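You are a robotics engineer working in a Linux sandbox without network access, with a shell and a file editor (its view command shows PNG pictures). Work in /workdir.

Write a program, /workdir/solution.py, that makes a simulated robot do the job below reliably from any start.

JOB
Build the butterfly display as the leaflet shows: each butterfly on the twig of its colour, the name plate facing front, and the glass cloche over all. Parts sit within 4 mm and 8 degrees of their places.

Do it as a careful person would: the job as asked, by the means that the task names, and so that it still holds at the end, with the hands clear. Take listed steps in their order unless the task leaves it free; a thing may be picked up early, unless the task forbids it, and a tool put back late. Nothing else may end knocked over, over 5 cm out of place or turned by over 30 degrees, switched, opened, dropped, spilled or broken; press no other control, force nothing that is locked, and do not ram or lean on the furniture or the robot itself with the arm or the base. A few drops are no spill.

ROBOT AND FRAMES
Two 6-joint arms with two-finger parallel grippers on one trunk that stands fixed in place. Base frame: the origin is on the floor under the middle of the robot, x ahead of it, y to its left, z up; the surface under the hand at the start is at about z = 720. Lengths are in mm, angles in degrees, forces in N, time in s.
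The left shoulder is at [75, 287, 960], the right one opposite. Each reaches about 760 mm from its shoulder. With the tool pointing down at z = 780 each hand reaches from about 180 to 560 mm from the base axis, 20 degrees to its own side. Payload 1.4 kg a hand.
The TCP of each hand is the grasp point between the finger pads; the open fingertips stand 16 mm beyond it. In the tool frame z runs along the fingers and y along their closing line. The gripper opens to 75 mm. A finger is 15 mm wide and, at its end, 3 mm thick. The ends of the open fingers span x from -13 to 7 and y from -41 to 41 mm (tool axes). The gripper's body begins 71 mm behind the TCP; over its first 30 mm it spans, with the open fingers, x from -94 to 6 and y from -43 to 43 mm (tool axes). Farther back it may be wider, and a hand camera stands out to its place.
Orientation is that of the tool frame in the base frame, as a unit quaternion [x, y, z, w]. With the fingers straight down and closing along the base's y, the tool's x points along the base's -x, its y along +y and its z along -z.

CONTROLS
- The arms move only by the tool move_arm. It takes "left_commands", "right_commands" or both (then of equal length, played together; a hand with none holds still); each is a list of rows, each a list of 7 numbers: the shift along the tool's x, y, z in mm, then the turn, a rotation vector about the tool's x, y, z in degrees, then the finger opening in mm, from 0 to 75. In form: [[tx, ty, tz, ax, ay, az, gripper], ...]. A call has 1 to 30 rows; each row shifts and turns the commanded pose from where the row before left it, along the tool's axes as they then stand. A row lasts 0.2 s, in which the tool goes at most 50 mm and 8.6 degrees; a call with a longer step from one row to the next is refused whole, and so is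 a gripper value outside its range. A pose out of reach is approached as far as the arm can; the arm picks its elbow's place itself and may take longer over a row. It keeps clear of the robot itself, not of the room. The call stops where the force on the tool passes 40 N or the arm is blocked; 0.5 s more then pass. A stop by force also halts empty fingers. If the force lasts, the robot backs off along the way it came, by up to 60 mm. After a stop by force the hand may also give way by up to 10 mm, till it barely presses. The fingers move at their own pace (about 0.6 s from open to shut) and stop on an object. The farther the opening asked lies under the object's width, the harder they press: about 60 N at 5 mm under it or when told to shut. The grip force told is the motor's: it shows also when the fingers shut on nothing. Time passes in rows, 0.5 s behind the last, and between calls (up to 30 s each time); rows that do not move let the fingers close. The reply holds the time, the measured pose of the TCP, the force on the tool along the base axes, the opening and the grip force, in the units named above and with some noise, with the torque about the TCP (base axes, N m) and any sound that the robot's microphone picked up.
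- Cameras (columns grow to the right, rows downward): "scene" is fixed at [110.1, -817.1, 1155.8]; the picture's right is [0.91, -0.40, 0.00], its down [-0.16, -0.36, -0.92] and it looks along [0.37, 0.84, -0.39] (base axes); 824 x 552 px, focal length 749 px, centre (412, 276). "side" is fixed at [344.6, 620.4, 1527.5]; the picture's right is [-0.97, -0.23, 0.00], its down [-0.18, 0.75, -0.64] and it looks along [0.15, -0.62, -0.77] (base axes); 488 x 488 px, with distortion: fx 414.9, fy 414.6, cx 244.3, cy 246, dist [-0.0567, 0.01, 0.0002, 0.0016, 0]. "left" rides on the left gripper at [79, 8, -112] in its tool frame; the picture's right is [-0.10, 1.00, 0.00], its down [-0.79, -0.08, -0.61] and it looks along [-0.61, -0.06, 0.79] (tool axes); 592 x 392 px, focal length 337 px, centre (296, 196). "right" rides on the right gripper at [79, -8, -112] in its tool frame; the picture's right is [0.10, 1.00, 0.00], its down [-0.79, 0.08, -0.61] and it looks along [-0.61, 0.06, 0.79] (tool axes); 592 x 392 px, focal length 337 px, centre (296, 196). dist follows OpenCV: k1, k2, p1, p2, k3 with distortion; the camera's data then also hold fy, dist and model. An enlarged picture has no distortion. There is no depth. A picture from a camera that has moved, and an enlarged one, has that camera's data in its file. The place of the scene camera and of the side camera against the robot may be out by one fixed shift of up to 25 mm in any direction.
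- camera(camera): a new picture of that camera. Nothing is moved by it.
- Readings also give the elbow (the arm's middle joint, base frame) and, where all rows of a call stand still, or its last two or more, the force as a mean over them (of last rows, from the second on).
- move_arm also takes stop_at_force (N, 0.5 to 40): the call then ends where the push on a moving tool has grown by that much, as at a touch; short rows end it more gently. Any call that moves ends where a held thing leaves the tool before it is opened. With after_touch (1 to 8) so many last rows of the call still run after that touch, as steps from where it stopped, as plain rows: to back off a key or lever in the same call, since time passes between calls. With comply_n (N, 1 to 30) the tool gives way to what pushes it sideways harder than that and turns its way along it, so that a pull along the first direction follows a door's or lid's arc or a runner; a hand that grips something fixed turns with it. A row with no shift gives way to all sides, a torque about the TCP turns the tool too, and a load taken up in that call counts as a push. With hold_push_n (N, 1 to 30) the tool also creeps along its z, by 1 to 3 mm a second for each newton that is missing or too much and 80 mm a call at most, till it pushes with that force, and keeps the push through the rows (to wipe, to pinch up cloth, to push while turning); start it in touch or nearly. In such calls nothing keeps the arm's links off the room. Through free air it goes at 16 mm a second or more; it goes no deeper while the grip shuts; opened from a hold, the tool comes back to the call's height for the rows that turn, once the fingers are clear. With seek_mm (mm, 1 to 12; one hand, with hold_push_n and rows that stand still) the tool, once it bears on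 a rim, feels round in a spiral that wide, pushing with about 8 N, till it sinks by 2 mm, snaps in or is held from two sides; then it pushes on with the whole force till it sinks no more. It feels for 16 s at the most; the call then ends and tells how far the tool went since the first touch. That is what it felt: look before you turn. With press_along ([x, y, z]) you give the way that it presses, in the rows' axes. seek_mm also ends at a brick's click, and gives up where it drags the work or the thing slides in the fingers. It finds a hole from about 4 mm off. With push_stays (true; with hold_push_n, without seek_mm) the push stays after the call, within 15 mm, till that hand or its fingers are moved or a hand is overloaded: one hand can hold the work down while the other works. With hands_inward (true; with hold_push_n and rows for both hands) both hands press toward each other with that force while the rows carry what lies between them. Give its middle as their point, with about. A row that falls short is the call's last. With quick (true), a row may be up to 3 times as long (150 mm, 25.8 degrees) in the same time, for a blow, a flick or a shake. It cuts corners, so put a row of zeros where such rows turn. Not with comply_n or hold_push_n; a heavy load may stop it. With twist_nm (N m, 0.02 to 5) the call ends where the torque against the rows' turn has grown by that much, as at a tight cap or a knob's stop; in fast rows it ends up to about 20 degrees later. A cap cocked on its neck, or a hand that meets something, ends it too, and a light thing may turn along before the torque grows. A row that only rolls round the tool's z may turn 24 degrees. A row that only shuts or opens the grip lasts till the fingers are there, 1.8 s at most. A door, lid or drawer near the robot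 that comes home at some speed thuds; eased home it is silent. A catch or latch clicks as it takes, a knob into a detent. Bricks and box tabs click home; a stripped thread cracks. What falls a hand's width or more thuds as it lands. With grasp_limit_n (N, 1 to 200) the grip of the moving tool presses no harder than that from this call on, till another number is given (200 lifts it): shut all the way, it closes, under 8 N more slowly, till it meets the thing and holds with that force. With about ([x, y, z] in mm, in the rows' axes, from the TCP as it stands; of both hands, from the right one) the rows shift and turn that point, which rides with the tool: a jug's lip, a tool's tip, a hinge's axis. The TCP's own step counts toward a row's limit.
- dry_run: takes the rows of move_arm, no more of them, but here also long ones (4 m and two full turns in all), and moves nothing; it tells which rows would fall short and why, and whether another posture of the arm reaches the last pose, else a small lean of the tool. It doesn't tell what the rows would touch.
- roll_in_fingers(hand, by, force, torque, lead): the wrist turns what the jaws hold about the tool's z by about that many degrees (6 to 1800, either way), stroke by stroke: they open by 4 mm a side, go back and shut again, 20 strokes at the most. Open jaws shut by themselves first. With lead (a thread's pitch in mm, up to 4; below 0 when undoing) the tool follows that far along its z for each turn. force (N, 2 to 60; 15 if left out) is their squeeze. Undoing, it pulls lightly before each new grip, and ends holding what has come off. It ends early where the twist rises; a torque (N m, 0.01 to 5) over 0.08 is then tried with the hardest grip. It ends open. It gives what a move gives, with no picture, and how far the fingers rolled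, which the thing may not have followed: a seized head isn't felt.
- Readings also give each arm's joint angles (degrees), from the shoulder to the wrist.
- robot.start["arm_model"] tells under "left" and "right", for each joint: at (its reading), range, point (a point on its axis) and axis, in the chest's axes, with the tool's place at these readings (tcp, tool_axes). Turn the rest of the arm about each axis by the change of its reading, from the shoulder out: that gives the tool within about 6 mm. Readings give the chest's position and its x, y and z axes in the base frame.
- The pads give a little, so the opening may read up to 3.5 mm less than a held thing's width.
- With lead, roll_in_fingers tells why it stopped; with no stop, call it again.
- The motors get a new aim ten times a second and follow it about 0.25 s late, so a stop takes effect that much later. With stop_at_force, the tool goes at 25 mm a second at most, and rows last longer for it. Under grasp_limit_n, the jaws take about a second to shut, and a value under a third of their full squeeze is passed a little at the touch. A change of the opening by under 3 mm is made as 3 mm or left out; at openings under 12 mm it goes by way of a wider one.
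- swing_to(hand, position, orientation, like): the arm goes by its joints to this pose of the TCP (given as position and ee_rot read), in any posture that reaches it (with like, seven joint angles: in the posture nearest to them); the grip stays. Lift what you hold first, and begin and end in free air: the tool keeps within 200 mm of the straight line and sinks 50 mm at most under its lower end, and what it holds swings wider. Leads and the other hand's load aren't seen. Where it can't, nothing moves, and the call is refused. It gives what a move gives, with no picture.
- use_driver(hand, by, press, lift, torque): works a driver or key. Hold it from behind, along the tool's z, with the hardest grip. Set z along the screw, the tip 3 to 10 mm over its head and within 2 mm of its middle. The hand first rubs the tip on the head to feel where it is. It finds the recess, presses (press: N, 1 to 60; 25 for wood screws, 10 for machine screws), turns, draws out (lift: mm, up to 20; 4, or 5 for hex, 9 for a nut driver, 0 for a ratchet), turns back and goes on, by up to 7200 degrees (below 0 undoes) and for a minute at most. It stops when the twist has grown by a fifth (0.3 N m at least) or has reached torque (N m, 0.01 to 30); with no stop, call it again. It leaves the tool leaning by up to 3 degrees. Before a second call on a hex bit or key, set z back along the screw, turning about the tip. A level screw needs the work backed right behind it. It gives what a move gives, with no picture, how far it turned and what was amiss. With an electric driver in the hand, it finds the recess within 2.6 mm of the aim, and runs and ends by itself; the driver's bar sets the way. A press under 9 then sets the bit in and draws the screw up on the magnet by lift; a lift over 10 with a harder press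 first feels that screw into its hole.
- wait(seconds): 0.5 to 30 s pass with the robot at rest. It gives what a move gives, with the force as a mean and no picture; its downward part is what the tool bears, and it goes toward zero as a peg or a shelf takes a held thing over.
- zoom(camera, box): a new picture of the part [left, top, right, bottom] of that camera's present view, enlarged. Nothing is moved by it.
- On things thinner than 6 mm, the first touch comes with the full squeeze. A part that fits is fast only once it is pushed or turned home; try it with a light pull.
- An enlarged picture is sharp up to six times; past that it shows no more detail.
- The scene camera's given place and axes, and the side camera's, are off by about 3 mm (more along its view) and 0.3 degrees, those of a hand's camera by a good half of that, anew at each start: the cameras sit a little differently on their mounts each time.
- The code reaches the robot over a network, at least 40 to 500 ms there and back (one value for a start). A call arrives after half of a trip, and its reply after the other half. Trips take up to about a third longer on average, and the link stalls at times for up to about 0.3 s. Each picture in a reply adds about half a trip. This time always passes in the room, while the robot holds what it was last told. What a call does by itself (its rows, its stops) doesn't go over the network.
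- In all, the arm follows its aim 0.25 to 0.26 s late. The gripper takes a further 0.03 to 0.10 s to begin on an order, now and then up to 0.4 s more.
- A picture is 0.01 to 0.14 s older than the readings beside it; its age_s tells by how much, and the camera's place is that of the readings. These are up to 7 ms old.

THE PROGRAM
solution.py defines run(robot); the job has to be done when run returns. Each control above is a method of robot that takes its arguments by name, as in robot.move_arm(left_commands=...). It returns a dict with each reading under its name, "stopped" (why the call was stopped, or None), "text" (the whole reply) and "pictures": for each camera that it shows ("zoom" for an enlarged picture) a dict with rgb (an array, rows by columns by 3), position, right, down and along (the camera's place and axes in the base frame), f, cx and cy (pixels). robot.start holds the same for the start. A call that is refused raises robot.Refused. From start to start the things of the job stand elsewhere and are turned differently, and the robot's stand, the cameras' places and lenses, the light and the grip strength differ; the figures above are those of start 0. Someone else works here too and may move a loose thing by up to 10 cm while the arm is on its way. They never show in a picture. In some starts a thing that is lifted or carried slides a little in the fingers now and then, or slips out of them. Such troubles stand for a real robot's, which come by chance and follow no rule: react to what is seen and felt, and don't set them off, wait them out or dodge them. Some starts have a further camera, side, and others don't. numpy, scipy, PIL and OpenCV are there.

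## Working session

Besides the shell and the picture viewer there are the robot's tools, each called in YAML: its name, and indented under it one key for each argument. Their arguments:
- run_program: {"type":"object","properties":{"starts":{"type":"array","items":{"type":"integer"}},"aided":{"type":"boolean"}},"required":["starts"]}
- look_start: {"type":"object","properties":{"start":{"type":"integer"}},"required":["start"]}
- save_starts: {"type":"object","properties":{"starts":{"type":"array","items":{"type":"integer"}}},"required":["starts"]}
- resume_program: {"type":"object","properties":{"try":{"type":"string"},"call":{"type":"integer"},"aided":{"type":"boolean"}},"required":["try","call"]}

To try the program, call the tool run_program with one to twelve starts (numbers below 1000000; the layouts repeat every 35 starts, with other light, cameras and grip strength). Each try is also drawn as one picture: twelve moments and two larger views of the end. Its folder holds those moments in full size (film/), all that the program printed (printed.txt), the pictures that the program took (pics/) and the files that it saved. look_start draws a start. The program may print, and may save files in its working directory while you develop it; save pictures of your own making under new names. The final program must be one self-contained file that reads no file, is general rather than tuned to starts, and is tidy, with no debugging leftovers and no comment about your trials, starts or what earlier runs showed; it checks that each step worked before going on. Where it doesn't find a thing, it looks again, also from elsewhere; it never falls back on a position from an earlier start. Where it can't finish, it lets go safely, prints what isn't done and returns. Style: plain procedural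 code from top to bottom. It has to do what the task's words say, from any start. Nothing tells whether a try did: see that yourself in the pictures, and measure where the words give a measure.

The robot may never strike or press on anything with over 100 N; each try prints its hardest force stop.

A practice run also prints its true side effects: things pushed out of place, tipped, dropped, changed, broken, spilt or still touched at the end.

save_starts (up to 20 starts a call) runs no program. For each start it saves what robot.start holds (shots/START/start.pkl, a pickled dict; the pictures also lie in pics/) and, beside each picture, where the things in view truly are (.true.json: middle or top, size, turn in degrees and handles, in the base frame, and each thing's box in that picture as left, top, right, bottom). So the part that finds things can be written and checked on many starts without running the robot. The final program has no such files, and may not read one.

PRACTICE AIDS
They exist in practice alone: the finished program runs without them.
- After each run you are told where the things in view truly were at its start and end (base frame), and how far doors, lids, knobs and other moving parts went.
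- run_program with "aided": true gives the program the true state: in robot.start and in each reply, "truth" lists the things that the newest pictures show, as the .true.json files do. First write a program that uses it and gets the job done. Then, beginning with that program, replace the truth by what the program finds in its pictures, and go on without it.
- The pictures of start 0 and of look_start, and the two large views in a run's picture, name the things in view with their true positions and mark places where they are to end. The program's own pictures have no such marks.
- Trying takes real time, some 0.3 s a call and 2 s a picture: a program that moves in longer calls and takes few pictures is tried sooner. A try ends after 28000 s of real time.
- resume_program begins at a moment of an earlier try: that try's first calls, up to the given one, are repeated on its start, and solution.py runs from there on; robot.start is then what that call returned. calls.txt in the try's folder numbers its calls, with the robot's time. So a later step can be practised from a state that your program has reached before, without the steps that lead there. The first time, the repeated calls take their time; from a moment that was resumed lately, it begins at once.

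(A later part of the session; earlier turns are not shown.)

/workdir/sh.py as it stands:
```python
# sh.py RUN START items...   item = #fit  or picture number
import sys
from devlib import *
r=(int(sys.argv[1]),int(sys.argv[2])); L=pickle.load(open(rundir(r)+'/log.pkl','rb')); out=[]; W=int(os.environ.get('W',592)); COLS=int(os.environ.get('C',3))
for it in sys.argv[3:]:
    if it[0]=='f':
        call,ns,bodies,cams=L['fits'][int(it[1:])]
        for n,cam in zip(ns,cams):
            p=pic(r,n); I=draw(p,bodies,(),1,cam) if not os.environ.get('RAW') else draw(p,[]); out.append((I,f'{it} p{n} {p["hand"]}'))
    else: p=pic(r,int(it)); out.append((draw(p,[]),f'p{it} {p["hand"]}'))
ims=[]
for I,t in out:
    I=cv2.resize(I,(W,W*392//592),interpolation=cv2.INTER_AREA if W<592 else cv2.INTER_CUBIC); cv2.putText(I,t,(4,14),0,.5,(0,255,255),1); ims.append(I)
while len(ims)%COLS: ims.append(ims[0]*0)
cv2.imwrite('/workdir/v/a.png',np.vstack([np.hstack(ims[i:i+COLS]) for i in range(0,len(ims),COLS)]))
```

```bash
cd /workdir && grep -nE "name plate|name  " runs/035_start121/log.txt | cut -c1-220 | head -90
```

```text
6:[75 108s] guesses name plate [0.81] (array([-139.,   -0.,  -18.]), 'tilt 1')
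120:[225 338s] ===== name plate
121:[230 348s] match #61 [228, 230] name plate [-139.3    0.5  -32.4    0.1   -0.9    0.1] d[-0.1  0.7  0.4 -0.7 -0.5 -0.4] r0.87 s0.95 (0.1s)
123:[230 348s] is_seated name plate False [-79.7   0.5 -23.4   0.1  -0.9   0.1] (0.0s)
124:[230 348s] plan name plate merit -4 right [ 0  0 19] y90 p0  (0.4s)
125:[232 351s] match #62 [232] name plate [-140.5   -2.   -33.5    0.1   -0.6    0.1] d[-1.2 -2.6 -1.   0.   0.3  0. ] r0.63 s0.79 (0.1s)
126:[234 353s] match #63 [234] name plate [-140.7   -3.4  -34.6    0.1   -0.3    0.2] d[-0.2 -1.3 -1.1 -0.   0.3  0.1] r0.64 s0.82 (0.1s)
127:[234 353s] is_seated name plate False [-81.1  -3.4 -25.6   0.1  -0.3   0.2] (0.0s)
143:[265 388s] PRINT name plate: it does not go in; trying again
144:[267 390s] plan name plate merit -5 right [-2 -2 17] y90 p0  (0.0s)
166:[295 414s] match #85 [294, 295] name plate [-59.4  -0.1  -8.9   0.1  -1.3  -0. ] d[ 0.2 -0.1  0.1  0.1 -1.3 -0. ] r0.54 s0.89 (0.1s)
167:[295 414s] is_seated name plate True [ 0.2 -0.1  0.1  0.1 -1.3 -0. ] (0.0s)
179:[305 430s] match #93 [298, 300, 303, 305] name plate [-59.2   0.7  -9.4   0.9  -0.5   0.4] d[ 0.2  0.9 -0.5  0.8  0.8  0.4] r0.52 s0.87 (0.2s)
180:[305 430s] is_seated name plate True [ 0.4  0.7 -0.4  0.9 -0.5  0.4] (0.0s)
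333:[550 745s] match #173 [543, 545, 548, 550] name plate [-57.1   3.7 -12.    1.5  -1.6   0.8] d[ 2.   2.9 -2.6  0.6 -1.2  0.4] r0.56 s0.73 (0.2s)
334:[550 745s] is_seated name plate False [ 2.4  3.7 -3.   1.5 -1.6  0.8] (0.0s)
348:[550 745s] ===== name plate
350:[554 755s] match #183 [552, 554] name plate [-58.6   0.7  -9.4   0.1  -1.5   0.3] d[-1.5 -3.   2.6 -1.4  0.1 -0.5] r0.50 s0.92 (0.1s)
351:[554 755s] guesses name plate [0.55 0.55 0.44 0.   0.  ] (array([-73.,   3.,  50.]), 'tilt 85')
352:[560 764s] guesses name plate [0.52 0.45 0.3  0.22 0.   0.  ] (array([-28.,  -0., -18.]), 'tilt 36')
353:[564 769s] match #184 [562, 564] name plate [-36.   -3.3 -29.3  47.1  24.2 157.4] d[-0.1 -0.2  0.4 -0.8  0.7 -0.3] r0.52 s0.46 (0.1s)
354:[564 769s] guesses name plate [0.43 0.39 0.37 0.29 0.  ] (array([-61.,  -3.,  76.]), 'tilt 40')
355:[568 775s] match #185 [566, 568] name plate [-11.7  -8.    6.7  -6.8 -43.9 -37.9] d[ 0.6  2.3  1.  -2.1  4.   7.2] r0.49 s0.39 (0.1s)
356:[568 775s] guesses name plate [0.5  0.47 0.46 0.37 0.36] (array([-25.,  10., -11.]), 'tilt 110')
357:[574 783s] guesses name plate [0.47 0.47 0.42 0.41 0.39 0.22] (array([-58., -43., 139.]), 'tilt 22')
358:[578 792s] match #186 [576, 578] name plate [-52.5 -45.3 124.3   1.5 -20.9 -35.3] d[-0.4 -3.1 -1.3 -9.5  2.3  5.2] r0.10 s0.06 (0.1s)
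359:[578 792s] guesses name plate [] None
360:[582 796s] match #187 [580, 582] name plate [-35.4 -15.1   5.2  19.6  -8.9 -97.8] d[-1.2  0.3  1.2  5.4  7.9 -4.5] r0.26 s0.21 (0.1s)
361:[582 796s] guesses name plate [0.56 0.5  0.46 0.46 0.36] (array([-22.,  -3., -12.]), 'tilt 106')
363:[582 796s] is_seated name plate False [  51.3   -3.1    0.9 -102.1  -62.4   75.8] (0.0s)
365:[582 796s] PRINT name plate: no grip reaches both the part and its seat
366:[582 796s] ===== name plate
367:[586 804s] match #188 [584, 586] name plate [  -7.8   -3.4   -8.  -104.1  -62.3   74.5] d[ 0.5 -0.3  0.  -0.5 -1.7 -0.7] r0.24 s0.16 (0.1s)
368:[586 804s] guesses name plate [0.5  0.43 0.32 0.28 0.27] (array([-34., -31.,  45.]), 'tilt 58')
369:[592 812s] guesses name plate [0.55 0.53 0.53 0.51 0.46 0.46] (array([-274.,  547.,  -23.]), 'tilt 39')
370:[596 818s] match #189 [594, 596] name plate [-276.3  556.   -33.8    8.3   48.1 -120.6] d[ 0.2  0.1  0.2  1.2 -0.1 -0.4] r0.09 s0.08 (0.1s)
371:[596 818s] guesses name plate [0.4  0.36 0.26 0.15] (array([-235.,  523.,  -31.]), 'tilt 34')
372:[600 825s] match #190 [598, 600] name plate [-300.1  580.7  -32.7  -52.9  106.6  -32.1] d[-2.1  0.3 -0.1 -4.9  0.1  1.9] r0.12 s0.11 (0.1s)
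373:[600 825s] guesses name plate [] None
374:[606 832s] guesses name plate [0.46 0.37 0.36 0.27 0.17 0.  ] (array([-30.,  15., -12.]), 'tilt 48')
375:[610 838s] match #191 [608, 610] name plate [-31.1   3.2 -22.4 -49.9   6.9   2. ] d[ 0.3 -1.4 -0.6 -2.3  0.7  2.1] r0.35 s0.17 (0.1s)
376:[610 838s] guesses name plate [0.44 0.43 0.35 0.   0.  ] (array([-23.,  10., -16.]), 'tilt 15')
377:[616 846s] guesses name plate [0.43 0.4  0.39 0.34 0.2  0.  ] (array([-71.,  13., 101.]), 'tilt 35')
378:[620 852s] match #192 [618, 620] name plate [-67.1  20.3  90.6  35.1  -4.6 -51.1] d[ 0.   0.   1.2 -1.6 -0.9  0. ] r0.15 s0.14 (0.1s)
379:[620 852s] guesses name plate [0.5  0.5  0.48 0.42 0.42 0.29] (array([-26., -12.,  -6.]), 'tilt 28')
380:[624 859s] match #193 [622, 624] name plate [-75.4  27.4  32.2  43.9  16.4  62.4] d[ 0.2 -0.6 -0.2  2.1 -1.8  2.5] r0.18 s0.20 (0.1s)
381:[624 859s] guesses name plate [0.43 0.36 0.26 0.   0.  ] (array([-24.,  17., -11.]), 'tilt 32')
382:[631 875s] guesses name plate [0.45 0.21 0.2  0.13 0.   0.  ] (array([-27., -43., -20.]), 'tilt 159')
383:[636 884s] match #194 [634, 636] name plate [ -28.3  -48.    -4.4 -160.3    5.1   -6.2] d[-1.4  0.2  1.9 -1.7 -7.1  5.9] r0.53 s0.47 (0.1s)
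384:[636 884s] guesses name plate [0.61 0.57 0.53 0.5  0.  ] (array([-53.,  31.,  36.]), 'tilt 14')
386:[636 884s] is_seated name plate False [ 10.3  30.2  30.8 -12.7  -8.9  81.9] (0.0s)
387:[636 884s] plan name plate merit -9 left [ 0 -1 19] y-90 p20  (0.1s)
388:[639 891s] match #195 [639] name plate [-52.4  29.1  19.1 -12.7  -9.6  82.8] d[-3.2 -1.1 -2.7  0.4 -0.4  1. ] r0.40 s0.32 (0.1s)
389:[639 891s] match #196 [639] name plate [-52.4  29.2  19.3 -12.4  -9.2  83. ] d[-4.1 -5.4 -2.6  0.2  0.1  1.2] r0.41 s0.34 (0.0s)
390:[639 891s] match #197 [639] name plate [-52.   29.5  23.8 -12.8  -9.3  83.5] d[-4.4 -3.5 -1.1 -0.  -0.2  1.7] r0.41 s0.33 (0.1s)
391:[639 891s] match #198 [639] name plate [-48.2  29.7  26.1 -12.6  -9.1  81.7] d[-0.3 -0.  -0.   0.2 -0.1 -0.1] r0.38 s0.29 (0.0s)
392:[639 891s] match #199 [639] name plate [-52.9  20.8  24.3 -12.3  -9.3  83.4] d[-3.9 -5.9 -0.5  0.3  0.1  1.6] r0.44 s0.33 (0.0s)
393:[639 891s] match #200 [639] name plate [-50.7  23.9  22.2 -12.4  -9.8  82.9] d[-0.5 -1.9  0.5  0.6 -0.3  1.2] r0.48 s0.38 (0.0s)
394:[639 891s] match #201 [639] name plate [-50.4  24.   21.1 -11.8  -9.8  83. ] d[ 0.5 -3.3  2.4  1.  -0.   1.2] r0.49 s0.40 (0.0s)
395:[639 891s] match #202 [639] name plate [-52.1  29.   18.8 -12.3  -9.4  82.9] d[-1.5 -1.6  1.2  0.4 -0.   1.1] r0.41 s0.34 (0.0s)
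396:[639 891s] match #203 [639] name plate [-52.2  26.3  19.  -12.7  -9.8  82.4] d[-2.6 -7.3  0.1  0.6 -0.6  0.6] r0.37 s0.27 (0.0s)
397:[641 894s] match #204 [641] name plate [-52.3  29.   20.9 -12.6  -9.6  83.7] d[ 0.1 -0.1  1.7 -0.   0.1  0.9] r0.39 s0.30 (0.1s)
398:[641 894s] match #205 [641] name plate [-51.9  29.   18.4 -12.3  -9.7  83.8] d[-0.4 -4.4 -0.9  0.2  0.2  1. ] r0.35 s0.24 (0.0s)
399:[641 894s] match #206 [641] name plate [-52.4  25.1  21.6 -12.1 -10.3  83.8] d[-1.6 -6.8 -0.7  0.7 -0.1  1.1] r0.44 s0.32 (0.0s)
400:[641 894s] match #207 [641] name plate [-47.5  29.   28.9 -12.2  -9.6  83.6] d[3.6 0.4 5.5 0.2 0.3 0.8] r0.40 s0.31 (0.0s)
401:[641 894s] match #208 [641] name plate [-50.3  19.8  28.9 -12.4 -10.1  83.8] d[ 1.9 -5.9  6.9  0.3 -0.1  1.1] r0.52 s0.46 (0.0s)
402:[641 894s] match #209 [641] name plate [-53.2  20.9  21.6 -12.2 -10.3  83.3] d[ 0.1 -3.7  2.6  0.7 -0.2  0.6] r0.49 s0.41 (0.0s)
403:[641 894s] match #210 [641] name plate [-54.8  29.4  11.3 -12.1 -10.1  83.1] d[-0.8  3.1 -4.7  0.6 -0.   0.4] r0.39 s0.30 (0.0s)
404:[641 894s] match #211 [641] name plate [-54.2  29.3  14.8 -12.5  -9.7  83.1] d[-0.4 -0.2 -0.   0.1  0.   0.3] r0.38 s0.28 (0.1s)
405:[641 894s] match #212 [641] name plate [-53.5  29.3  11.2 -12.3  -9.8  83.4] d[-0.8 -3.2 -5.   0.3  0.1  0.6] r0.37 s0.28 (0.0s)
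406:[641 894s] is_seated name plate False [  9.3  19.8  37.9 -12.4 -10.1  83.8] (0.0s)
408:[648 904s] PRINT name plate: the fingers did not shut on it
409:[648 904s] ===== name plate
410:[653 912s] match #213 [651, 653] name plate [-56.8  18.1  27.8   5.7  -4.3  90. ] d[-6.5 -1.6 -1.1  7.8 15.1  6.6] r0.17 s0.18 (0.1s)
411:[653 912s] guesses name plate [0.51 0.48 0.39 0.   0.   0.  ] (array([-23., -58.,  58.]), 'tilt 11')
412:[659 921s] guesses name plate [0.68 0.65 0.58 0.43 0.42 0.28] (array([ -90., -225.,  -43.]), 'tilt 73')
413:[663 927s] match #214 [661, 663] name plate [ -76.9 -221.1  -48.6   25.3  -64.8   -3.2] d[ 0.  -0.7 -1.  -0.7  3.5 -0.5] r0.35 s0.21 (0.1s)
414:[663 927s] guesses name plate [] None
415:[667 932s] match #215 [665, 667] name plate [ -83.6 -209.5  -39.2   15.7  -62.2   -8.9] d[ 1.5 -3.5 -2.5 -1.3  4.9 -8.4] r0.28 s0.13 (0.1s)
416:[667 932s] guesses name plate [] None
417:[673 939s] guesses name plate [0.48 0.43 0.41 0.34 0.2  0.  ] (array([-38., -20.,  20.]), 'tilt 51')
418:[677 946s] match #216 [675, 677] name plate [ -28.7  -35.    16.3   60.3  -68.8 -144.6] d[ -0.3  -8.8   5.5  -8.1 -11.4 -13.1] r0.40 s0.26 (0.1s)
419:[677 946s] guesses name plate [0.54 0.5  0.47 0.43 0.39] (array([-56.,  35.,  49.]), 'tilt 71')
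420:[681 951s] match #217 [679, 681] name plate [-32.8 -19.7   5.8   0.9 -20.3 -73.5] d[-2.5  1.4 -0.4  3.8  3.5  2. ] r0.25 s0.25 (0.1s)
421:[681 951s] guesses name plate [0.58 0.53 0.52 0.49 0.  ] (array([-26., -17.,  -8.]), 'tilt 16')
423:[681 951s] is_seated name plate False [ 36.7 -19.1 -13.3 -21.3  12.2 169.5] (0.0s)
425:[681 951s] PRINT name plate: no grip reaches both the part and its seat
426:[681 951s] ===== name plate
427:[685 959s] match #218 [683, 685] name plate [-25.4 -16.3 -18.8 -29.3   0.1 169.8] d[-2.6  2.9  3.6  7.4 -5.8  2.4] r0.47 s0.37 (0.1s)
428:[685 959s] guesses name plate [0.52 0.52 0.52 0.51 0.16 0.  ] (array([-33., -17.,  51.]), 'tilt 30')
```

```bash
cd /workdir && cat src/f_finding.py
```

```text
# ----------------------------------------------------------------- finding

BUTTERFLIES = [colour + " butterfly" for colour in (*LOWER_SLEEVES, *UPPER_SLEEVES)]
KEY_COLOURS = {"lower branch": ("green", "blue", "orange"), "upper branch": ("purple", "teal", "pink"),
               "toadstool": ("red",), "snail": ("shell",), "fir cone": ("scales",), "name plate": ("gold",),
               **{name: (name.split()[0], "brown") for name in BUTTERFLIES}}
LEFT_PLACES = [(60, 180), (-130, 190), (-140, 380), (-40, 480)]
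RIGHT_PLACES = [(-110, -30), (0, -170), (-50, -330)]
ALL_PLACES = [(x, y) for x in (-150, 50) for y in range(-400, 501, 180)]
LIKELY, SURE = 0.38, 0.55
STANDING, SLIDING, TIGHT = (3, 3, 1, 0.1, 0.1, 0.1), (6, 6, 0.1, 0.01, 0.01, 3), (0.3, 0.04)
FRONT, PIVOT, SHELL, KNOB = np.array([-1.0, 0.0, 0.0]), 9 * UP, 19 * UP, 201 * UP
HOLDERS = {"name plate": shift([(-140, 0, -31)]),
           **dict.fromkeys(BUTTERFLIES, shift([(*at, -31.4) for at in RACK_HOLES]))}
ATTITUDES = frame(Rotation.random(900, 0).as_matrix())
UPRIGHTS = spin(2, np.arange(0, 360, 10.0))
SWEEP = shift(sheet((-120, -120, 0), (240, 0, 0), (0, 240, 0), 6))
STABLE_TILTS = {"fir cone": (0, 90), "snail": (0, 90, 57), "toadstool": (0, 76, 156)}


def attitudes_of(name):
    """Sets of attitudes in which a part may lie."""
    if name in STABLE_TILTS:
        return [turns @ spin(1, tilt) for tilt in STABLE_TILTS[name]
                for turns in np.split(UPRIGHTS, 3 if tilt == 90 else 1)]
    return [UPRIGHTS, ATTITUDES]


def tumbled(pose):
    """The snail standing and lying in all directions, with its shell where it is."""
    attitudes = np.r_[UPRIGHTS[:1], UPRIGHTS[::3] @ spin(1, 82)]
    return shift(apply(pose, SHELL)) @ attitudes @ shift(-SHELL)


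def plausibility(name, pose):
    """Below 1 for a pose in which a part would not rest by itself."""
    unsteady = min(abs(tilt_of(pose) - tilt) for tilt in STABLE_TILTS.get(name, [tilt_of(pose)]))
    return np.interp(unsteady, (15, 35), (1, 0.75))


def best_first(name, found):
    """Sorts (pose, rating) guesses by how well they are rated and how well the part would rest so."""
    return sorted(found, key=lambda guess: -guess[1] * plausibility(name, guess[0]))


def middle_of(name, pose):
    return apply(pose, SHAPES[name]["middle"])


def focus_of(name, pose, margin):
    """The middle and the radius of the ball that a close picture of a part has to show."""
    if name == "cloche":
        return apply(pose, KNOB), 27 + margin
    return middle_of(name, pose), SHAPES[name]["radius"] + margin


def in_sight(picture, points, blockers=()):
    seen = inside(picture, project(picture, points))
    seen[seen] = ~unseen(picture, points[seen], blockers)
    return seen


def height_over_floor(name, poses):
    corners = SHAPES[name]["hull"]["corners"] @ np.swapaxes(poses[..., :3, :3], -1, -2) + poses[..., None, :3, 3]
    return (corners[..., 2] - floor_under(corners)).min(axis=-1)


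def is_free(point, known):
    """Whether a point lies clear of the known things."""
    return all(norm(apply(pose, SHAPES[name]["cloud"]) - point).min() > 6
               for name, pose in known.items() if name != "tray")


def glimpses(pictures, colour, size, known):
    """Points at which patches of a colour, about size mm across, line up in the pictures."""
    heights, lines = np.arange(-42, 150, 2.0), []
    pieces = [piece for name, pose in known.items() if name != "tray" for piece in placed_pieces(name, pose)]
    alike = [(pose @ piece["middle"])[:3] for piece, pose in pieces if piece["colour"] == colour]
    for picture in pictures:
        eye = picture["pose"][:3, 3]
        for ray, area in zip(*blobs(picture, colour, (0.3 * size / 700) ** 2)):
            line = eye + np.outer((heights - eye[2]) / min(ray[2], -0.3), ray)
            explained = any(norm(np.cross(point - eye, ray)) < 7 for point in alike)
            if ray[2] < -0.3 and 0.35 < np.sqrt(area) * norm(line[0] - eye) / size < 3 and not explained:
                lines.append(np.c_[line, np.full(len(line), 0.6 if hidden(eye, line[:1], pieces)[0] else 1)])
    if not lines:
        return []
    points, weights = np.split(np.concatenate(lines[:300]), [3], axis=1)
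    agreed, count = np.zeros(len(points)), np.full(len(points), 1.0)
    for picture in pictures:
        near, wide = (patch_likeness(picture, colour, points, share * size) for share in (0.6, 3))
        seen = in_sight(picture, points)
        agreed, count = agreed + seen * (near - wide), count + seen
    scores = (weights[:, 0] * agreed / count * (np.abs(points[:, 0] + 10) < 280) * (np.abs(points[:, 1]) < 650)
              * ((points[:, 2] < 45) | (norm(points[:, :2]) < 110)))
    chosen = []
    for index in np.argsort(-scores)[:1500]:
        point = points[index]
        if scores[index] > 0.07 and len(chosen) < 7 and all(norm(point - each) > size for each in chosen):
            if is_free(point, known):
                chosen.append(point)
    return chosen


def wing_colour(pictures, name, pose, spot_sets):
    """The colour that most of a butterfly's wing spots show, if any shows clearly."""
    wings = [spots[(colours == name.split()[0]) & (spots[:, 6] > 0)] for spots, colours in spot_sets]
    votes = {colour: colour_scores(pictures, [(spots, np.full(len(spots), colour)) for spots in wings],
                                   pose[None], 0.5)[0] for colour in (*LOWER_SLEEVES, *UPPER_SLEEVES)}
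    return max(votes, key=votes.get) if max(votes.values()) > 0.3 else None


def rating_of(name, fit, blockers):
    """From 0 to 1, how well the pictures bear out a fitted part's outline and each of its colours."""
    pictures, pose = fit["pictures"], fit["pose"]
    spot_sets = [spots_in_sight(picture, name, pose, blockers) for picture in pictures]
    shares = [(max(agreed[0], 0) + 3) / (seen[0] + 5)
              for colour, (agreed, seen) in colour_tallies(pictures, spot_sets, pose[None], 0.5).items()
              if colour not in FAINT] or [0.6]
    rating = np.sqrt(np.exp(np.mean(np.log(shares))) * fit["support"])
    if name in BUTTERFLIES and pose[2, 3] < 10:
        rating *= {name.split()[0]: 1, None: 0.75}.get(wing_colour(pictures, name, pose, spot_sets), 0.4)
    return rating


def match(cell, pictures, name, pose, doubt, slack=(0.9, 0.15)):
    """Fits a part near a pose to the pictures; gives its pose and a rating from 0 to 1."""
    blockers = standing_pieces(cell, [name])
    starts = [pose, search(pictures, name, [pose], doubt, blockers)[0]]
    if name == "snail" and len(pictures) > 1:
        starts += [*pose @ UPRIGHTS[6::6], *starts[1] @ UPRIGHTS[3::6]]
    fits = [fit_edges(pictures, name, start, doubt, blockers, slack=slack) for start in starts]
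    return max(((fit["pose"], rating_of(name, fit, blockers)) for fit in fits), key=lambda guess: guess[1])


def note_move(cell, name, change):
    """Notes that a thing has moved, and with it all that is seated on it."""
    cell["poses"][name] = change @ cell["poses"][name]
    for part in cell["done"]:
        if SEATS[part][0] == name and part in cell["poses"]:
            note_move(cell, part, change)


def host_fit(pictures, host, pose, blockers, reaches=NEAR):
    """Fits the cameras to a host that stands at a pose; a branch may have turned and tipped in its socket."""
    return fit_edges(pictures, host, pose, (0.1, 2 if host in STANDS else 0.3), blockers, reaches,
                     (reaches[0] / 2, 0.15))


def host_starts(picture, host, pose, blockers):
    """The poses from which a host is sought, each with its reaches and a handicap; the likeliest first."""
    yield pose, NEAR, 0
    by_colour = search([picture], host, [pose], (6, 0.1), blockers)[0]
    handicap = 0.03 + 0.006 * norm(middle_of(host, by_colour) - middle_of(host, pose))
    yield by_colour, NEAR, handicap
    if host in STANDS:
        turns = np.r_[np.outer((0, -4, 4, -8, 8), UP), ring(4, 0, sides=6)]
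        for start, extra in ((pose, 0), (by_colour, handicap)):
            pivot = apply(start, PIVOT)
            upright = moved(start, np.r_[0, 0, 0, turn_of(swing(start[:3, 2], UP))], pivot)
            for turned in moved(upright, np.c_[0 * turns, turns], pivot):
                yield turned, NEAR, 0.04 + extra
    yield pose, FAR, 0.2 if host in STANDS else 0.05


def registered(cell, pictures, host, blockers=()):
    """The pictures with their cameras placed by a host that they show; None if they do not show it.

    A picture in which the host should be seen, but is not, is marked as adrift.
    """
    known, blockers = cell["poses"][host], standing_pieces(cell, [host]) + list(blockers)
    enough, fits = 0.35 if host == "base" else 0.5, []
    for picture in pictures:
        best = dict(support=enough, pose=known, pictures=[picture])
        for start, reaches, handicap in host_starts(picture, host, known, blockers):
            fit = host_fit([picture], host, start, blockers, reaches)
            best = max(best, dict(fit, support=fit["support"] - handicap), key=lambda each: each["support"])
            if best["support"] > 0.72 or not fit["sought"][0]:
                break
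        fits.append(best)
    if all(each["support"] == enough for each in fits):
        return None
    joint = []
    for pose in (each["pose"] for each in fits if each["support"] > enough):
        views = [dict(each["pictures"][0], pose=shift(middle_of(host, pose) - middle_of(host, each["pose"]))
                      @ each["pictures"][0]["pose"]) for each in fits]
        joint.append(host_fit(views, host, pose, blockers))
    fit = max(joint, key=lambda each: each["support"])
    if host in STANDS:
        note_move(cell, host, shift(apply(known, PIVOT) - apply(fit["pose"], PIVOT)) @ fit["pose"] @ inv(known))
    return [dict(view, pose=cell["poses"][host] @ inv(fit["pose"]) @ view["pose"], adrift=adrift)
            for view, adrift in zip(fit["pictures"], fit["found"] < 0.8 * enough * (fit["sought"] - 10))]


def follow_leads(cell, pictures, name, leads, known):
    """The poses clear of known things that (point, seed poses, weight) leads come to, with ratings, best first."""
    found = []
    for point, seeds, weight in leads:
        views = [picture for picture in pictures if in_sight(picture, point[None])[0]]
        views = sorted(views, key=lambda view: norm(view["pose"][:3, 3] - point))[:4]
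        if name in STABLE_TILTS and views and norm(point[:2]) > 110:
            way = unit(sum(unit(view["pose"][:3, 3] - point) for view in views))
            seeds = np.r_[seeds, shift(np.outer(-height_over_floor(name, seeds), way / way[2])) @ seeds]
        heights = height_over_floor(name, seeds)
        seeds = seeds[(heights > -8) & ((heights < 20) | (norm(point[:2]) < 110))]
        if len(seeds) and views:
            doubt = (2, 8) if len(seeds) > 1 else (1, 2)
            pose, score = search(views, name, seeds, doubt, rounds=5, count=160)
            if is_free(middle_of(name, pose), known):
                found.append((pose, score * weight, views))
    found = sorted(found, key=lambda guess: -guess[1])[:5]
    return best_first(name, [match(cell, views, name, pose, (2, 6)) for pose, _, views in found])


def guesses(cell, pictures, name):
    """Poses that a part may have anywhere in these pictures, with their ratings, best first."""
    if name == "cloche":
        return [cloche_guess(cell, pictures)]
    leads = [(middle_of(name, pose), pose[None], 1) for pose in HOLDERS.get(name, ())]
    found = follow_leads(cell, pictures, name, leads, {})
    known = {other: pose for other, pose in cell["poses"].items() if other not in (name, "cloche")}
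    for colour in KEY_COLOURS[name]:
        if found and found[0][1] * plausibility(name, found[0][0]) > 0.68:
            break
        corners = np.concatenate([piece["corners"] for piece in SHAPES[name]["pieces"] if piece["colour"] == colour])
        key, size = (corners.min(axis=0) + corners.max(axis=0)) / 2, min(np.ptp(corners, axis=0).max(), 25)
        leads = [(point, shift(point) @ turns @ shift(-key), 0.95 ** rank)
                 for rank, point in enumerate(glimpses(pictures, colour, size, known)) for turns in attitudes_of(name)]
        found = best_first(name, found + follow_leads(cell, pictures, name, leads, known))
    return found


def cloche_guess(cell, pictures):
    """The pose of the cloche upright on the tray, found by its rim, and its rating."""
    places = shift(sheet((-150, 100, TRAY), (330, 0, 0), (0, 430, 0), 4))
    scores = colour_scores(pictures, [SPOTS["cloche"]] * len(pictures), places, 3)
    pose, _ = search(pictures, "cloche", places[np.argsort(-scores)[:25]], (2, 2, 0.5, 0, 0, 0))
    return match(cell, pictures, "cloche", pose, STANDING)


def nearer_arm(cell, point):
    return min(cell["arms"].values(), key=lambda arm: norm(apply(arm["mount"], SHOULDER[arm["hand"]]) - point))


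def survey(cell, places, count, side=np.zeros(3), arm=None):
    """Wide pictures of these places on the table, by this arm or else by the nearer one."""
    pictures = []
    for place in places:
        point = np.r_[place, -20.0]
        pictures += look_at(cell, arm or nearer_arm(cell, point), point, 150, count, (340, 400), side)
    return pictures


def mind_cloche(cell, point):
    """Looks where the cloche stands now, if a hand at this point could meet it."""
    known = cell["poses"].get("cloche", shift(50, 350, TRAY))[:3, 3]
    if norm((point - known)[:2]) < 330:
        pictures = look_at(cell, nearer_arm(cell, known), known, 190, 2, (380, 420, 460))
        pose, rating = cloche_guess(cell, pictures)
        if rating > SURE - 0.1:
            cell["poses"]["cloche"] = pose


def follow_base(cell, pictures):
    """Notes where the base stands, if the pictures show that it has been moved; tells whether they show it."""
    known = cell["poses"]["base"]
    places = {name: inv(known) @ cell["poses"][name] for name in cell["done"]}

    def fit_from(start):
        blockers = [piece for name, place in places.items() for piece in placed_pieces(name, start @ place)]
        return fit_edges(pictures, "base", start, SLIDING, blockers, FAR)

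    def best_of(poses):
        scores = sum(colour_scores(pictures, [SPOTS[name]] * len(pictures), poses @ place, 2)
                     for name, place in dict(places, base=np.eye(4)).items())
        return poses[scores.argmax()]

    fit = fit_from(known)
    if fit["support"] < 0.6:
        fit = fit_from(best_of(SWEEP @ known))
        fit = fit_from(best_of(fit["pose"] @ spin(2, np.arange(-60, 60, 1.5))))
    change = inv(known) @ fit["pose"]
    if fit["support"] > 0.6 and (norm(change[:2, 3]) > 2.5 or abs(turn_of(change)[2]) > 1.5):
        note_move(cell, "base", fit["pose"] @ inv(known))
    return fit["support"] > 0.6


def seek_base(cell):
    """Looks for the base with a free hand, round where it was last seen."""
    arm = next(arm for arm in cell["arms"].values() if not arm["holds"])
    follow_base(cell, look_at(cell, arm, cell["poses"]["base"][:3, 3], 190, 3, (380, 420, 460)))


def survey_tray(cell, arm, places, side=np.zeros(3)):
    """Pictures of places on the tray; where the base stood off its place, the arm's frame is set by the tray."""
    pictures = survey(cell, places, 2, side, arm)
    swept = search(pictures, "tray", SWEEP @ spin(2, heading(arm["mount"][:, 0])), (4, 4, 0, 0, 0, 2))[0]
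    fits = [fit_edges(pictures, "tray", start, SLIDING, reaches=FAR)
            for start in (np.eye(4), inv(cell["poses"]["base"]), swept)]
    best = max(fits, key=lambda fit: fit["support"])
    if best["support"] < fits[0]["support"] + 0.15 or norm(best["pose"][:2, 3]) < 8:
        return pictures
    arm["mount"] = inv(best["pose"]) @ arm["mount"]
    cell["poses"]["base"] = inv(best["pose"])
    return survey(cell, places, 2, side, arm)


def take_stock(cell):
    """Looks over the tray and notes where each part lies, or seems to."""
    pictures = survey_tray(cell, cell["arms"]["left"], LEFT_PLACES)
    pose, rating = cloche_guess(cell, pictures)
    if rating > SURE - 0.1:
        cell["poses"]["cloche"] = pose
    pictures += survey_tray(cell, cell["arms"]["right"], RIGHT_PLACES, FRONT)
    for name in sorted(KEY_COLOURS, key=lambda name: name in RINGS):
        for pose, rating in guesses(cell, pictures, name)[:1]:
            if rating > LIKELY:
                cell["poses"][name] = pose


def inspect(cell, name, pose):
    """Looks closely at a place where a part should be; tells whether it is there."""
    (point, radius), host = focus_of(name, pose, 25), SEATS[name][0]
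    near = host in cell["poses"] and norm(seat_of(cell, name)[:3, 3] - pose[:3, 3]) < 15
    arm, side = nearer_arm(cell, point), pose[:3, :3] @ FRONT * (name in HOLDERS and not near)
    if name == "cloche" and not near:
        pictures = look_at(cell, arm, pose[:3, 3], 105, 3, (300, 350, 400, 450))
    else:
        pictures = look_at(cell, arm, point, radius, 2 + (name in RINGS), (200, 250, 320, 380),
                           -side if side[2] < -0.4 else side)
    if near:
        pictures = registered(cell, pictures, host, placed_pieces(name, pose)) or pictures
    pose, rating = match(cell, pictures, name, pose, STANDING if name == "cloche" else (2, 5))
    if rating * plausibility(name, pose) < (SURE if near else 0.72):
        pose, rating = best_first(name, [(pose, rating)] + guesses(cell, pictures, name))[0]
    if name == "snail" and not near:
        pose, rating = best_first(name, [match(cell, pictures, name, each, (2, 6))
                                         for each in (pose, *tumbled(pose))])[0]
    if name in RINGS and tilt_of(pose) < 22 and not near:
        pose = moved(pose, np.r_[0, 0, 0, turn_of(swing(pose[:3, 2], UP))], middle_of(name, pose))
    sure = rating > SURE - 0.1 * (name == "cloche")
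    if sure:
        cell["poses"][name] = pose
    return sure


def locate(cell, name):
    """Makes sure where a part lies: where it was last seen, else round there, else anywhere."""
    if name in cell["poses"]:
        last = cell["poses"][name] if name == "cloche" else cell["poses"].pop(name)
        cell["hints"][name] = middle_of(name, last)[:2]
        if inspect(cell, name, last):
            return
    hint = cell["hints"].get(name, (-40, -250 if name in HOLDERS else 300))
    for place in [hint] + sorted(ALL_PLACES, key=lambda place: norm(np.subtract(place, hint))):
        for pose, rating in guesses(cell, survey(cell, [place], 3), name)[:2]:
            if rating > LIKELY and inspect(cell, name, pose):
                return
    raise Trouble("it was not found")
```

```bash
cd /workdir && cat src/c_vision.py
```

```text
# ------------------------------------------------------------------ vision

# hue, half width of hue, least and most saturation, least and most brightness
COLOURS = {
    "moss": (76, 18, 0.40, 0.85, 0.15, 0.9), "green": (115, 22, 0.45, 1, 0.15, 1),
    "teal": (175, 20, 0.40, 1, 0.12, 1), "blue": (227, 16, 0.50, 1, 0.15, 1),
    "purple": (273, 18, 0.38, 1, 0.12, 1), "pink": (340, 14, 0.25, 0.62, 0.3, 1),
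    "red": (4, 10, 0.64, 1, 0.15, 1), "orange": (25, 7, 0.74, 1, 0.33, 1),
    "yellow": (47, 8, 0.62, 1, 0.25, 1), "gold": (40, 6, 0.6, 0.9, 0.2, 0.85),
    "olive": (42, 10, 0.45, 0.8, 0.12, 0.6), "brown": (24, 5, 0.53, 0.88, 0.08, 0.48),
    "bark": (27, 7, 0.33, 0.62, 0.1, 0.55), "twig": (27, 7, 0.33, 0.62, 0.1, 0.55),
    "wood": (31, 6, 0.38, 0.7, 0.25, 1), "white": (30, 180, 0, 0.17, 0.35, 1),
    "stem": (35, 25, 0.08, 0.42, 0.2, 1), "pin": (30, 180, 0, 0.4, 0.1, 1),
    "shell": (43, 6, 0.62, 0.9, 0.25, 1), "mahogany": (16, 8, 0.4, 0.85, 0.08, 0.6),
    "wing": (30, 180, 0, 0.45, 0, 0.5), "scales": (23, 6, 0.4, 0.9, 0.03, 0.72),
    "black": (30, 180, 0, 1, 0, 0.2), "finger": (30, 180, 0, 0.35, 0, 0.35),
    "sheen": (30, 180, 0, 0.12, 0, 0.6),
}
MOSS_RGB, DIMMEST = np.array([0.37, 0.42, 0.215]), 0.04
# how far from the expected outline edges are sought, round by round
NEAR, FAR = (2.5, 1.5, 0.8, 0.6), (8, 6, 4, 2.5, 1.5, 0.8)


def picture_from(shot, pose, point, balance, fingers, other_arm):
    """A picture with its camera's pose, its pixels per mm at a point and what blocks its view.

    The fingers' pieces are placed in the camera's frame, the other arm's in the table frame.
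    """
    rgb = cv2.GaussianBlur(shot["rgb"].astype(np.float32), (0, 0), 0.8) * np.float32(balance / 255)
    return dict(log=np.log(rgb + DIMMEST), pose=pose, f=shot["f"], centre=np.array([shot["cx"], shot["cy"]]) - 0.5,
                scale=shot["f"] / norm(point - pose[:3, 3]), fingers=fingers, other_arm=other_arm, maps={})


def project(picture, points):
    local = (points - picture["pose"][:3, 3]) @ picture["pose"][:3, :3]
    return local[..., :2] / np.maximum(local[..., 2:], 1) * picture["f"] + picture["centre"]


def rays(picture, pixels):
    flat = (np.asarray(pixels) - picture["centre"]) / picture["f"]
    return unit(np.c_[flat, np.ones(len(flat))] @ picture["pose"][:3, :3].T)


def inside(picture, pixels, border=2):
    size = np.array(picture["log"].shape[1::-1])
    return ((pixels > border) & (pixels < size - 1 - border)).all(axis=-1)


def sample(image, pixels):
    """The image's values at an array of rows by columns of pixel positions."""
    return cv2.remap(image, pixels.astype(np.float32), None, cv2.INTER_LINEAR,
                     borderMode=cv2.BORDER_REPLICATE)


def brush(picture, size):
    """A round kernel about size mm across."""
    return cv2.getStructuringElement(cv2.MORPH_ELLIPSE, (int(size * picture["scale"] / 2) * 2 + 3,) * 2)


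def rim_lines(picture):
    """Thin lines that are greener than what lies beside them, as the edge of the glass is."""
    green = cv2.GaussianBlur(picture["log"][..., 1] - picture["log"][..., 0], (0, 0), 0.8)
    return np.tanh(np.maximum(cv2.morphologyEx(green, cv2.MORPH_TOPHAT, brush(picture, 7)) - 0.025, 0) / 0.08)


def mottled(picture, image):
    """The broad and mottled patches of an image, with their gaps and their deep shadows filled."""
    shade, size = np.uint8(np.clip(picture["log"][..., 0] * 70 + 230, 0, 255)), len(brush(picture, 4))
    mottle = cv2.blur(np.float32(cv2.absdiff(shade, cv2.medianBlur(shade, size)).clip(0, 6)), (size, size))
    warmth = cv2.blur(picture["log"][..., 0] - picture["log"][..., 2], brush(picture, 1.5).shape)
    shadows = np.clip((90 - np.float32(shade)) / 20, 0, 1) * np.clip(warmth / 0.06 - 1, 0, 1)
    image = cv2.morphologyEx(np.maximum(image, shadows), cv2.MORPH_CLOSE, brush(picture, 0.6))
    image *= np.clip(mottle - 1.3, 0, 1)
    return cv2.morphologyEx(image, cv2.MORPH_OPEN, brush(picture, 3))


def colour_map(picture, colour, blur=0):
    """For each pixel, from 0 to 255, how well it matches a colour; the latest maps are kept."""
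    maps = picture["maps"]
    if (colour, blur) in maps:
        image = maps.pop((colour, blur))
    elif blur:
        image = cv2.blur(colour_map(picture, colour), (2 * blur + 1, 2 * blur + 1))
    elif colour == "rim":
        image = np.uint8(255 * rim_lines(picture))
    else:
        hue, saturation, value = cv2.split(cv2.cvtColor(np.exp(picture["log"]) - DIMMEST, cv2.COLOR_RGB2HSV))
        middle, width, pale, deep, dark, bright = COLOURS[colour]
        misses = [(np.abs(wrap(hue - middle)) - width) / (0.5 * width), (pale - saturation) / 0.08,
                  (saturation - deep) / 0.08, (dark - value) / 0.07, (np.minimum(value, 1) - bright) / 0.12]
        image = np.clip(1 - np.max(misses, axis=0), 0, 1)
        image = np.uint8(255 * (mottled(picture, image) if colour == "scales" else image))
    if len(maps) > 18:
        del maps[next(iter(maps))]
    maps[colour, blur] = image
    return image


def likeness(picture, colour, pixels, blur=0):
    """From 0 to 1, how well the picture matches a colour at these pixels."""
    return sample(colour_map(picture, colour, blur), pixels) / 255


def patch_likeness(picture, colour, points, size):
    """From 0 to 1, how well the picture matches a colour over squares, size mm across, round these points."""
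    sums = cv2.integral(colour_map(picture, colour), sdepth=cv2.CV_64F)
    halves = size / 2 * picture["f"] / norm(points - picture["pose"][:3, 3])
    signs = np.array([(1, 1), (-1, -1), (1, -1), (-1, 1)])
    corners = sample(sums, project(picture, points) + 0.5 + signs[:, None] * halves[:, None])
    return signs.prod(axis=1) @ corners / (255 * 4 * halves ** 2)


def hidden(eye, points, blockers):
    """Which points cannot be seen from the eye because of (piece, pose) blockers."""
    blocked = np.zeros(len(points), bool)
    balls = np.array([pose @ piece["middle"] for piece, pose in blockers]).reshape(-1, 4)[:, :3] - eye
    sizes = np.array([piece["size"] for piece, _ in blockers])
    along = unit(points - eye) @ balls.T
    crossed = (norm(balls) ** 2 - along ** 2 < sizes ** 2) & (along - sizes < norm(points - eye)[:, None])
    for index in np.flatnonzero(crossed.any(axis=0)):
        (piece, pose), near = blockers[index], np.flatnonzero(crossed[:, index] & ~blocked)
        normals = piece["planes"][:, :3] @ pose[:3, :3].T
        offsets = piece["planes"][:, 3] + 0.25 - normals @ pose[:3, 3]
        start, end = points[near] @ normals.T + offsets, normals @ eye + offsets
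        share = start / (start - end + 1e-9)
        enters = np.where(start > 0, np.where(end > 0, 2, share), 0).max(axis=1)
        leaves = np.where((start <= 0) & (end > 0), share, 1).min(axis=1)
        blocked[near] = enters < leaves
    return blocked


def unseen(picture, points, blockers):
    """Which points lie behind the blockers or the robot's hands in a picture."""
    fingers = [(piece, picture["pose"] @ place) for piece, place in picture["fingers"]]
    return hidden(picture["pose"][:3, 3], points, [*blockers, *fingers, *picture["other_arm"]])


def outline(picture, name, pose, blockers):
    """The visible silhouette samples of a shape's pieces: place, tangent, outward, piece."""
    model, eye = SHAPES[name], picture["pose"][:3, 3]
    edges, owners = model["edges"], model["edges_owner"]
    view = apply(inv(pose), eye) - edges[:, :3]
    first, second = np.sum(edges[:, 6:9] * view, axis=1), np.sum(edges[:, 9:] * view, axis=1)
    edge_on = (model["colours"][owners] == "wing") & (np.abs(unit(view)[:, 0]) < 0.035)
    keep = np.flatnonzero((first * second < 0) & np.isfinite(model["rough"][owners]) & ~edge_on)
    keep = keep[inside(picture, project(picture, apply(pose, edges[keep, :3])))]
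    keep = keep[~unseen(picture, apply(pose, edges[keep, :3]), placed_pieces(name, pose) + blockers)]
    outward = edges[keep, 6:9] * np.abs(second[keep, None]) + edges[keep, 9:] * np.abs(first[keep, None])
    return edges[keep, :3], edges[keep, 3:6], unit(outward), owners[keep]


def find_edges(picture, points, tangents, outward, colours, reach):
    """Searches across each silhouette sample, reach mm each way, for the edge in the picture.

    Gives the normals of the planes through the eye and those edges, and their strengths.
    """
    eye, pixels = picture["pose"][:3, 3], project(picture, points)
    across = np.cross(tangents, points - eye)
    across = unit(across * np.sign(np.sum(across * outward, axis=1))[:, None])
    normals = unit(project(picture, points + 0.05 * across) - pixels)
    spans = np.clip(reach * picture["f"] / norm(points - eye), 2, 40)[:, None]
    steps = np.arange(-int(spans.max()) - 4, int(spans.max()) + 5)
    line = pixels[:, None] + steps[:, None] * normals[:, None]
    profile = sample(picture["log"], line)
    change = profile[:, 4:-2] - profile[:, 2:-4]
    grey = change.mean(axis=2)
    contrast = np.hypot(grey, 1.5 * norm(change - grey[..., None]))
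    strength = np.zeros_like(contrast)
    for colour in set(colours):
        rows = colours == colour
        if colour == "hole":
            contrast[rows] = np.maximum(grey[rows], 0)
            match = 1.0
        elif colour == "rim":
            contrast[rows] = likeness(picture, colour, line[rows], 1)[:, 3:-3] / 3
            match = 1.0
        elif colour == "knob":
            contrast[rows] = 2 * np.maximum(change[rows, :, 0] - change[rows, :, 1], 0)
            match = 1.0
        elif colour == "scales":
            like = likeness(picture, colour, line[rows], int(picture["scale"] / 2) + 1)
            contrast[rows] = np.maximum(like[:, :-6] - like[:, 6:], 0) ** 2
            match = 1.0
        else:
            like = likeness(picture, colour, line[rows])
            like = np.maximum(like, 0.4 * likeness(picture, "sheen", line[rows])) if colour == "black" else like
            match = (0.2 + 0.8 * np.maximum(like[:, :-6], like[:, 1:-5])) * (1 - 0.6 * like[:, 6:])
        strength[rows] = match * contrast[rows] / (contrast[rows] + 0.15)
    before, at, after = contrast[:, :-2], contrast[:, 1:-1], contrast[:, 2:]
    strength = strength[:, 1:-1] * ((at >= before) & (at > after))
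    strength *= np.abs(steps[4:-4]) <= spans
    best = np.arange(len(points)), (strength * (1 - 0.4 * (steps[4:-4] / spans) ** 2)).argmax(axis=1)
    fine = (before - after)[best] / np.minimum(2 * (before - 2 * at + after)[best], -1e-6)
    found = pixels + (steps[4:-4][best[1]] + np.clip(fine, -0.5, 0.5))[:, None] * normals
    planes = unit(np.cross(rays(picture, found), tangents))
    return planes, strength[best] * inside(picture, found)


def moved(pose, step, centre):
    """The pose shifted and turned about a centre; step holds mm and degrees, table axes."""
    rotation = turn(step[..., 3:])
    return frame(rotation, centre - (rotation @ centre[..., None])[..., 0] + step[..., :3]) @ pose


def fit_edges(pictures, name, pose, doubt, blockers=(), reaches=NEAR, slack=(0.7, 0.12)):
    """Fits a thing's pose within its doubt, and the cameras' within their slack, to the edges seen.

    Doubt and slack are in mm and degrees. Gives the pose, the share of its outline
    that was found, the pictures with their new camera poses and the information matrix.
    """
    model, views = SHAPES[name], [dict(picture) for picture in pictures]
    prior = np.concatenate([np.repeat(each, 6 // len(each)) for each in [doubt] + [slack] * len(views)]) ** -2.0
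    total = np.zeros(len(prior))
    for index, reach in enumerate(reaches):
        if index % 2 == 0:
            outlines = [outline(view, name, pose, list(blockers)) for view in views]
        found = {}
        for k, (view, (points, tangents, outward, owners)) in enumerate(zip(views, outlines), 1):
            if len(points) > 3:
                planes, strength = find_edges(view, apply(pose, points), tangents @ pose[:3, :3].T,
                                              outward @ pose[:3, :3].T, model["colours"][owners],
                                              reach + model["rough"][owners])
                found[k] = points, planes @ view["pose"][:3, :3], strength, owners
        for _ in range(3):
            centres = [apply(pose, model["middle"])] + [view["pose"][:3, 3] for view in views]
            matrix, vector, (good, count) = np.diag(prior), prior * total, np.zeros((2, len(views)))
            for k, (points, planes, strength, owners) in found.items():
                points, planes = apply(pose, points), planes @ views[k - 1]["pose"][:3, :3].T
                misses = np.sum(planes * (points - centres[k]), axis=1)
                grain = 0.2 + model["rough"][owners] + 0.5 * norm(centres[0] - centres[k]) / views[k - 1]["f"]
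                weights = strength / (1 + (misses / np.maximum(0.3 * reach, 0.6 * grain)) ** 2) / grain ** 2
                slopes = np.zeros((len(points), len(prior)))
                for mover, sign in ((0, 1), (k, -1)):
                    slopes[:, 6 * mover:6 * mover + 6] = sign * np.c_[
                        planes, np.radians(np.cross(points - centres[mover], planes))]
                matrix, vector = matrix + slopes.T * weights @ slopes, vector + slopes.T @ (weights * misses)
                good[k - 1], count[k - 1] = np.sum((strength > 0.15) & (np.abs(misses) < 1.5 * grain)), len(points)
            steps = -np.linalg.solve(matrix, vector).reshape(-1, 6)
            total += steps.ravel()
            pose = moved(pose, steps[0], centres[0])
            for view, step, centre in zip(views, steps[1:], centres[1:]):
                view["pose"] = moved(view["pose"], step, centre)
    return dict(pose=pose, pictures=views, information=matrix, support=good.sum() / (count.sum() + 10),
                found=good, sought=count)


RANDOM = np.random.default_rng(0)
UNTELLING = (None, "hole", "pin", "twig", "wing", "knob")
FAINT = ("stem", "wood", "olive", "black")


def telling_spots(name):
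    """Skin samples, about as many of each piece with a telling colour: place, normal, weight.

    An ornament also has spots round its body, which count against that colour.
    """
    model, chosen = SHAPES[name], []
    for index, piece in enumerate(model["pieces"]):
        if piece["colour"] not in UNTELLING:
            own = RANDOM.permutation(np.flatnonzero(model["skin_owner"] == index))
            chosen += list(own[:100 if index == 0 else 25 if piece["colour"] in FAINT else 50])
    spots, colours = np.c_[model["skin"][chosen], np.ones(len(chosen))], model["colours"][model["skin_owner"][chosen]]
    halo = spots[:100 * (name in RINGS)] * (1, 1, 1, 1, 1, 1, -1)
    halo[:, :3] += 2.5 * halo[:, 3:6]
    return np.r_[spots, halo], np.r_[colours, colours[:len(halo)]]


SPOTS = {name: telling_spots(name) for name in SHAPES}
SPOTS["cloche"] = np.c_[ring(81.75, 0.5, sides=150), np.tile((0, 0, 1, 1), (150, 1))], np.full(150, "rim")


def spots_in_sight(picture, name, pose, blockers):
    """The spots that are in sight, and some beside the outline that count against a colour."""
    (spots, colours), eye = SPOTS[name], picture["pose"][:3, 3]
    seen = ~unseen(picture, apply(pose, spots[:, :3]), placed_pieces(name, pose) + blockers) & (spots[:, 6] > 0)
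    points, _, outward, owners = outline(picture, name, pose, blockers)
    shades, view = SHAPES[name]["colours"][owners], unit(apply(inv(pose), eye) - points)
    outward = unit(outward - view * np.sum(outward * view, axis=1)[:, None])
    halo = RANDOM.permutation(np.flatnonzero(~np.isin(shades, [*UNTELLING[1:], "rim"])))[:seen.sum() // 3]
    return (np.r_[spots[seen], np.c_[points + 2 * outward, outward, -np.ones(len(view))][halo]],
            np.r_[colours[seen], shades[halo]])


def colour_tallies(pictures, spot_sets, poses, blur):
    """For each colour and pose, how many spots agree with the pictures and how many are seen."""
    tallies, axes = {}, np.swapaxes(poses[:, :3, :3], 1, 2)
    for picture, (spots, colours) in zip(pictures, spot_sets):
        points = spots[:, :3] @ axes + poses[:, None, :3, 3]
        view, pixels = picture["pose"][:3, 3] - points, project(picture, points)
        facing = np.einsum("...i,...i", unit(view), spots[:, 3:6] @ axes)
        facing = np.where(spots[:, 6] > 0, 3 * facing, 2 - 5 * np.abs(facing))
        weights = spots[:, 6] * np.clip(facing, 0, 1) * inside(picture, pixels)
        size = int(blur * picture["f"] / norm(picture["pose"][:3, 3] - poses[0, :3, 3]))
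        for colour in set(colours):
            rows = colours == colour
            agreed = likeness(picture, colour, pixels[:, rows], size) * weights[:, rows]
            counts = np.array([agreed, np.maximum(weights[:, rows], 0)]).sum(axis=2)
            tallies[colour] = tallies.get(colour, 0) + counts
    return tallies


def colour_scores(pictures, spot_sets, poses, blur):
    """For each pose, up to 1, how well the colours in the pictures agree with the spots."""
    agreed, seen = sum(colour_tallies(pictures, spot_sets, poses, blur).values(), np.zeros((2, len(poses))))
    return agreed / (seen + 8)


def search(pictures, name, seeds, doubt, blockers=None, rounds=7, count=400):
    """Improves poses by trial: copies the best ones with ever smaller random changes.

    doubt gives the first changes in mm and degrees. With blockers the seeds lie
    close together, and only what is in sight at the first counts. Gives pose and score.
    """
    spot_sets = [SPOTS[name] if blockers is None else spots_in_sight(picture, name, seeds[0], blockers)
                 for picture in pictures]
    poses, spread = np.asarray(seeds), np.repeat(doubt, 6 // len(doubt))
    middle = np.r_[SHAPES[name]["middle"], 1]
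    for index in range(rounds + 1):
        scores = colour_scores(pictures, spot_sets, poses, 2.0 if index < 4 else 0.7)
        if blockers is not None:
            strays = np.c_[((poses - seeds[0]) @ middle)[:, :3], turn_of(poses @ inv(seeds[0]))]
            scores -= 0.006 * norm(strays / spread) ** 2
        best = poses[np.argsort(-scores)[:count // 16]]
        parents = best[RANDOM.integers(len(best), size=count)]
        steps = RANDOM.normal(size=(count, 6)) * spread * 0.7 ** index
        poses = np.concatenate([best, moved(parents, steps, (parents @ middle)[:, :3])])
    return best[0], scores.max()
```

```bash
cd /workdir && export OMP_NUM_THREADS=1 && W=500 C=3 python3 sh.py 035 121 f173 f183
```

```text
(no output)
```

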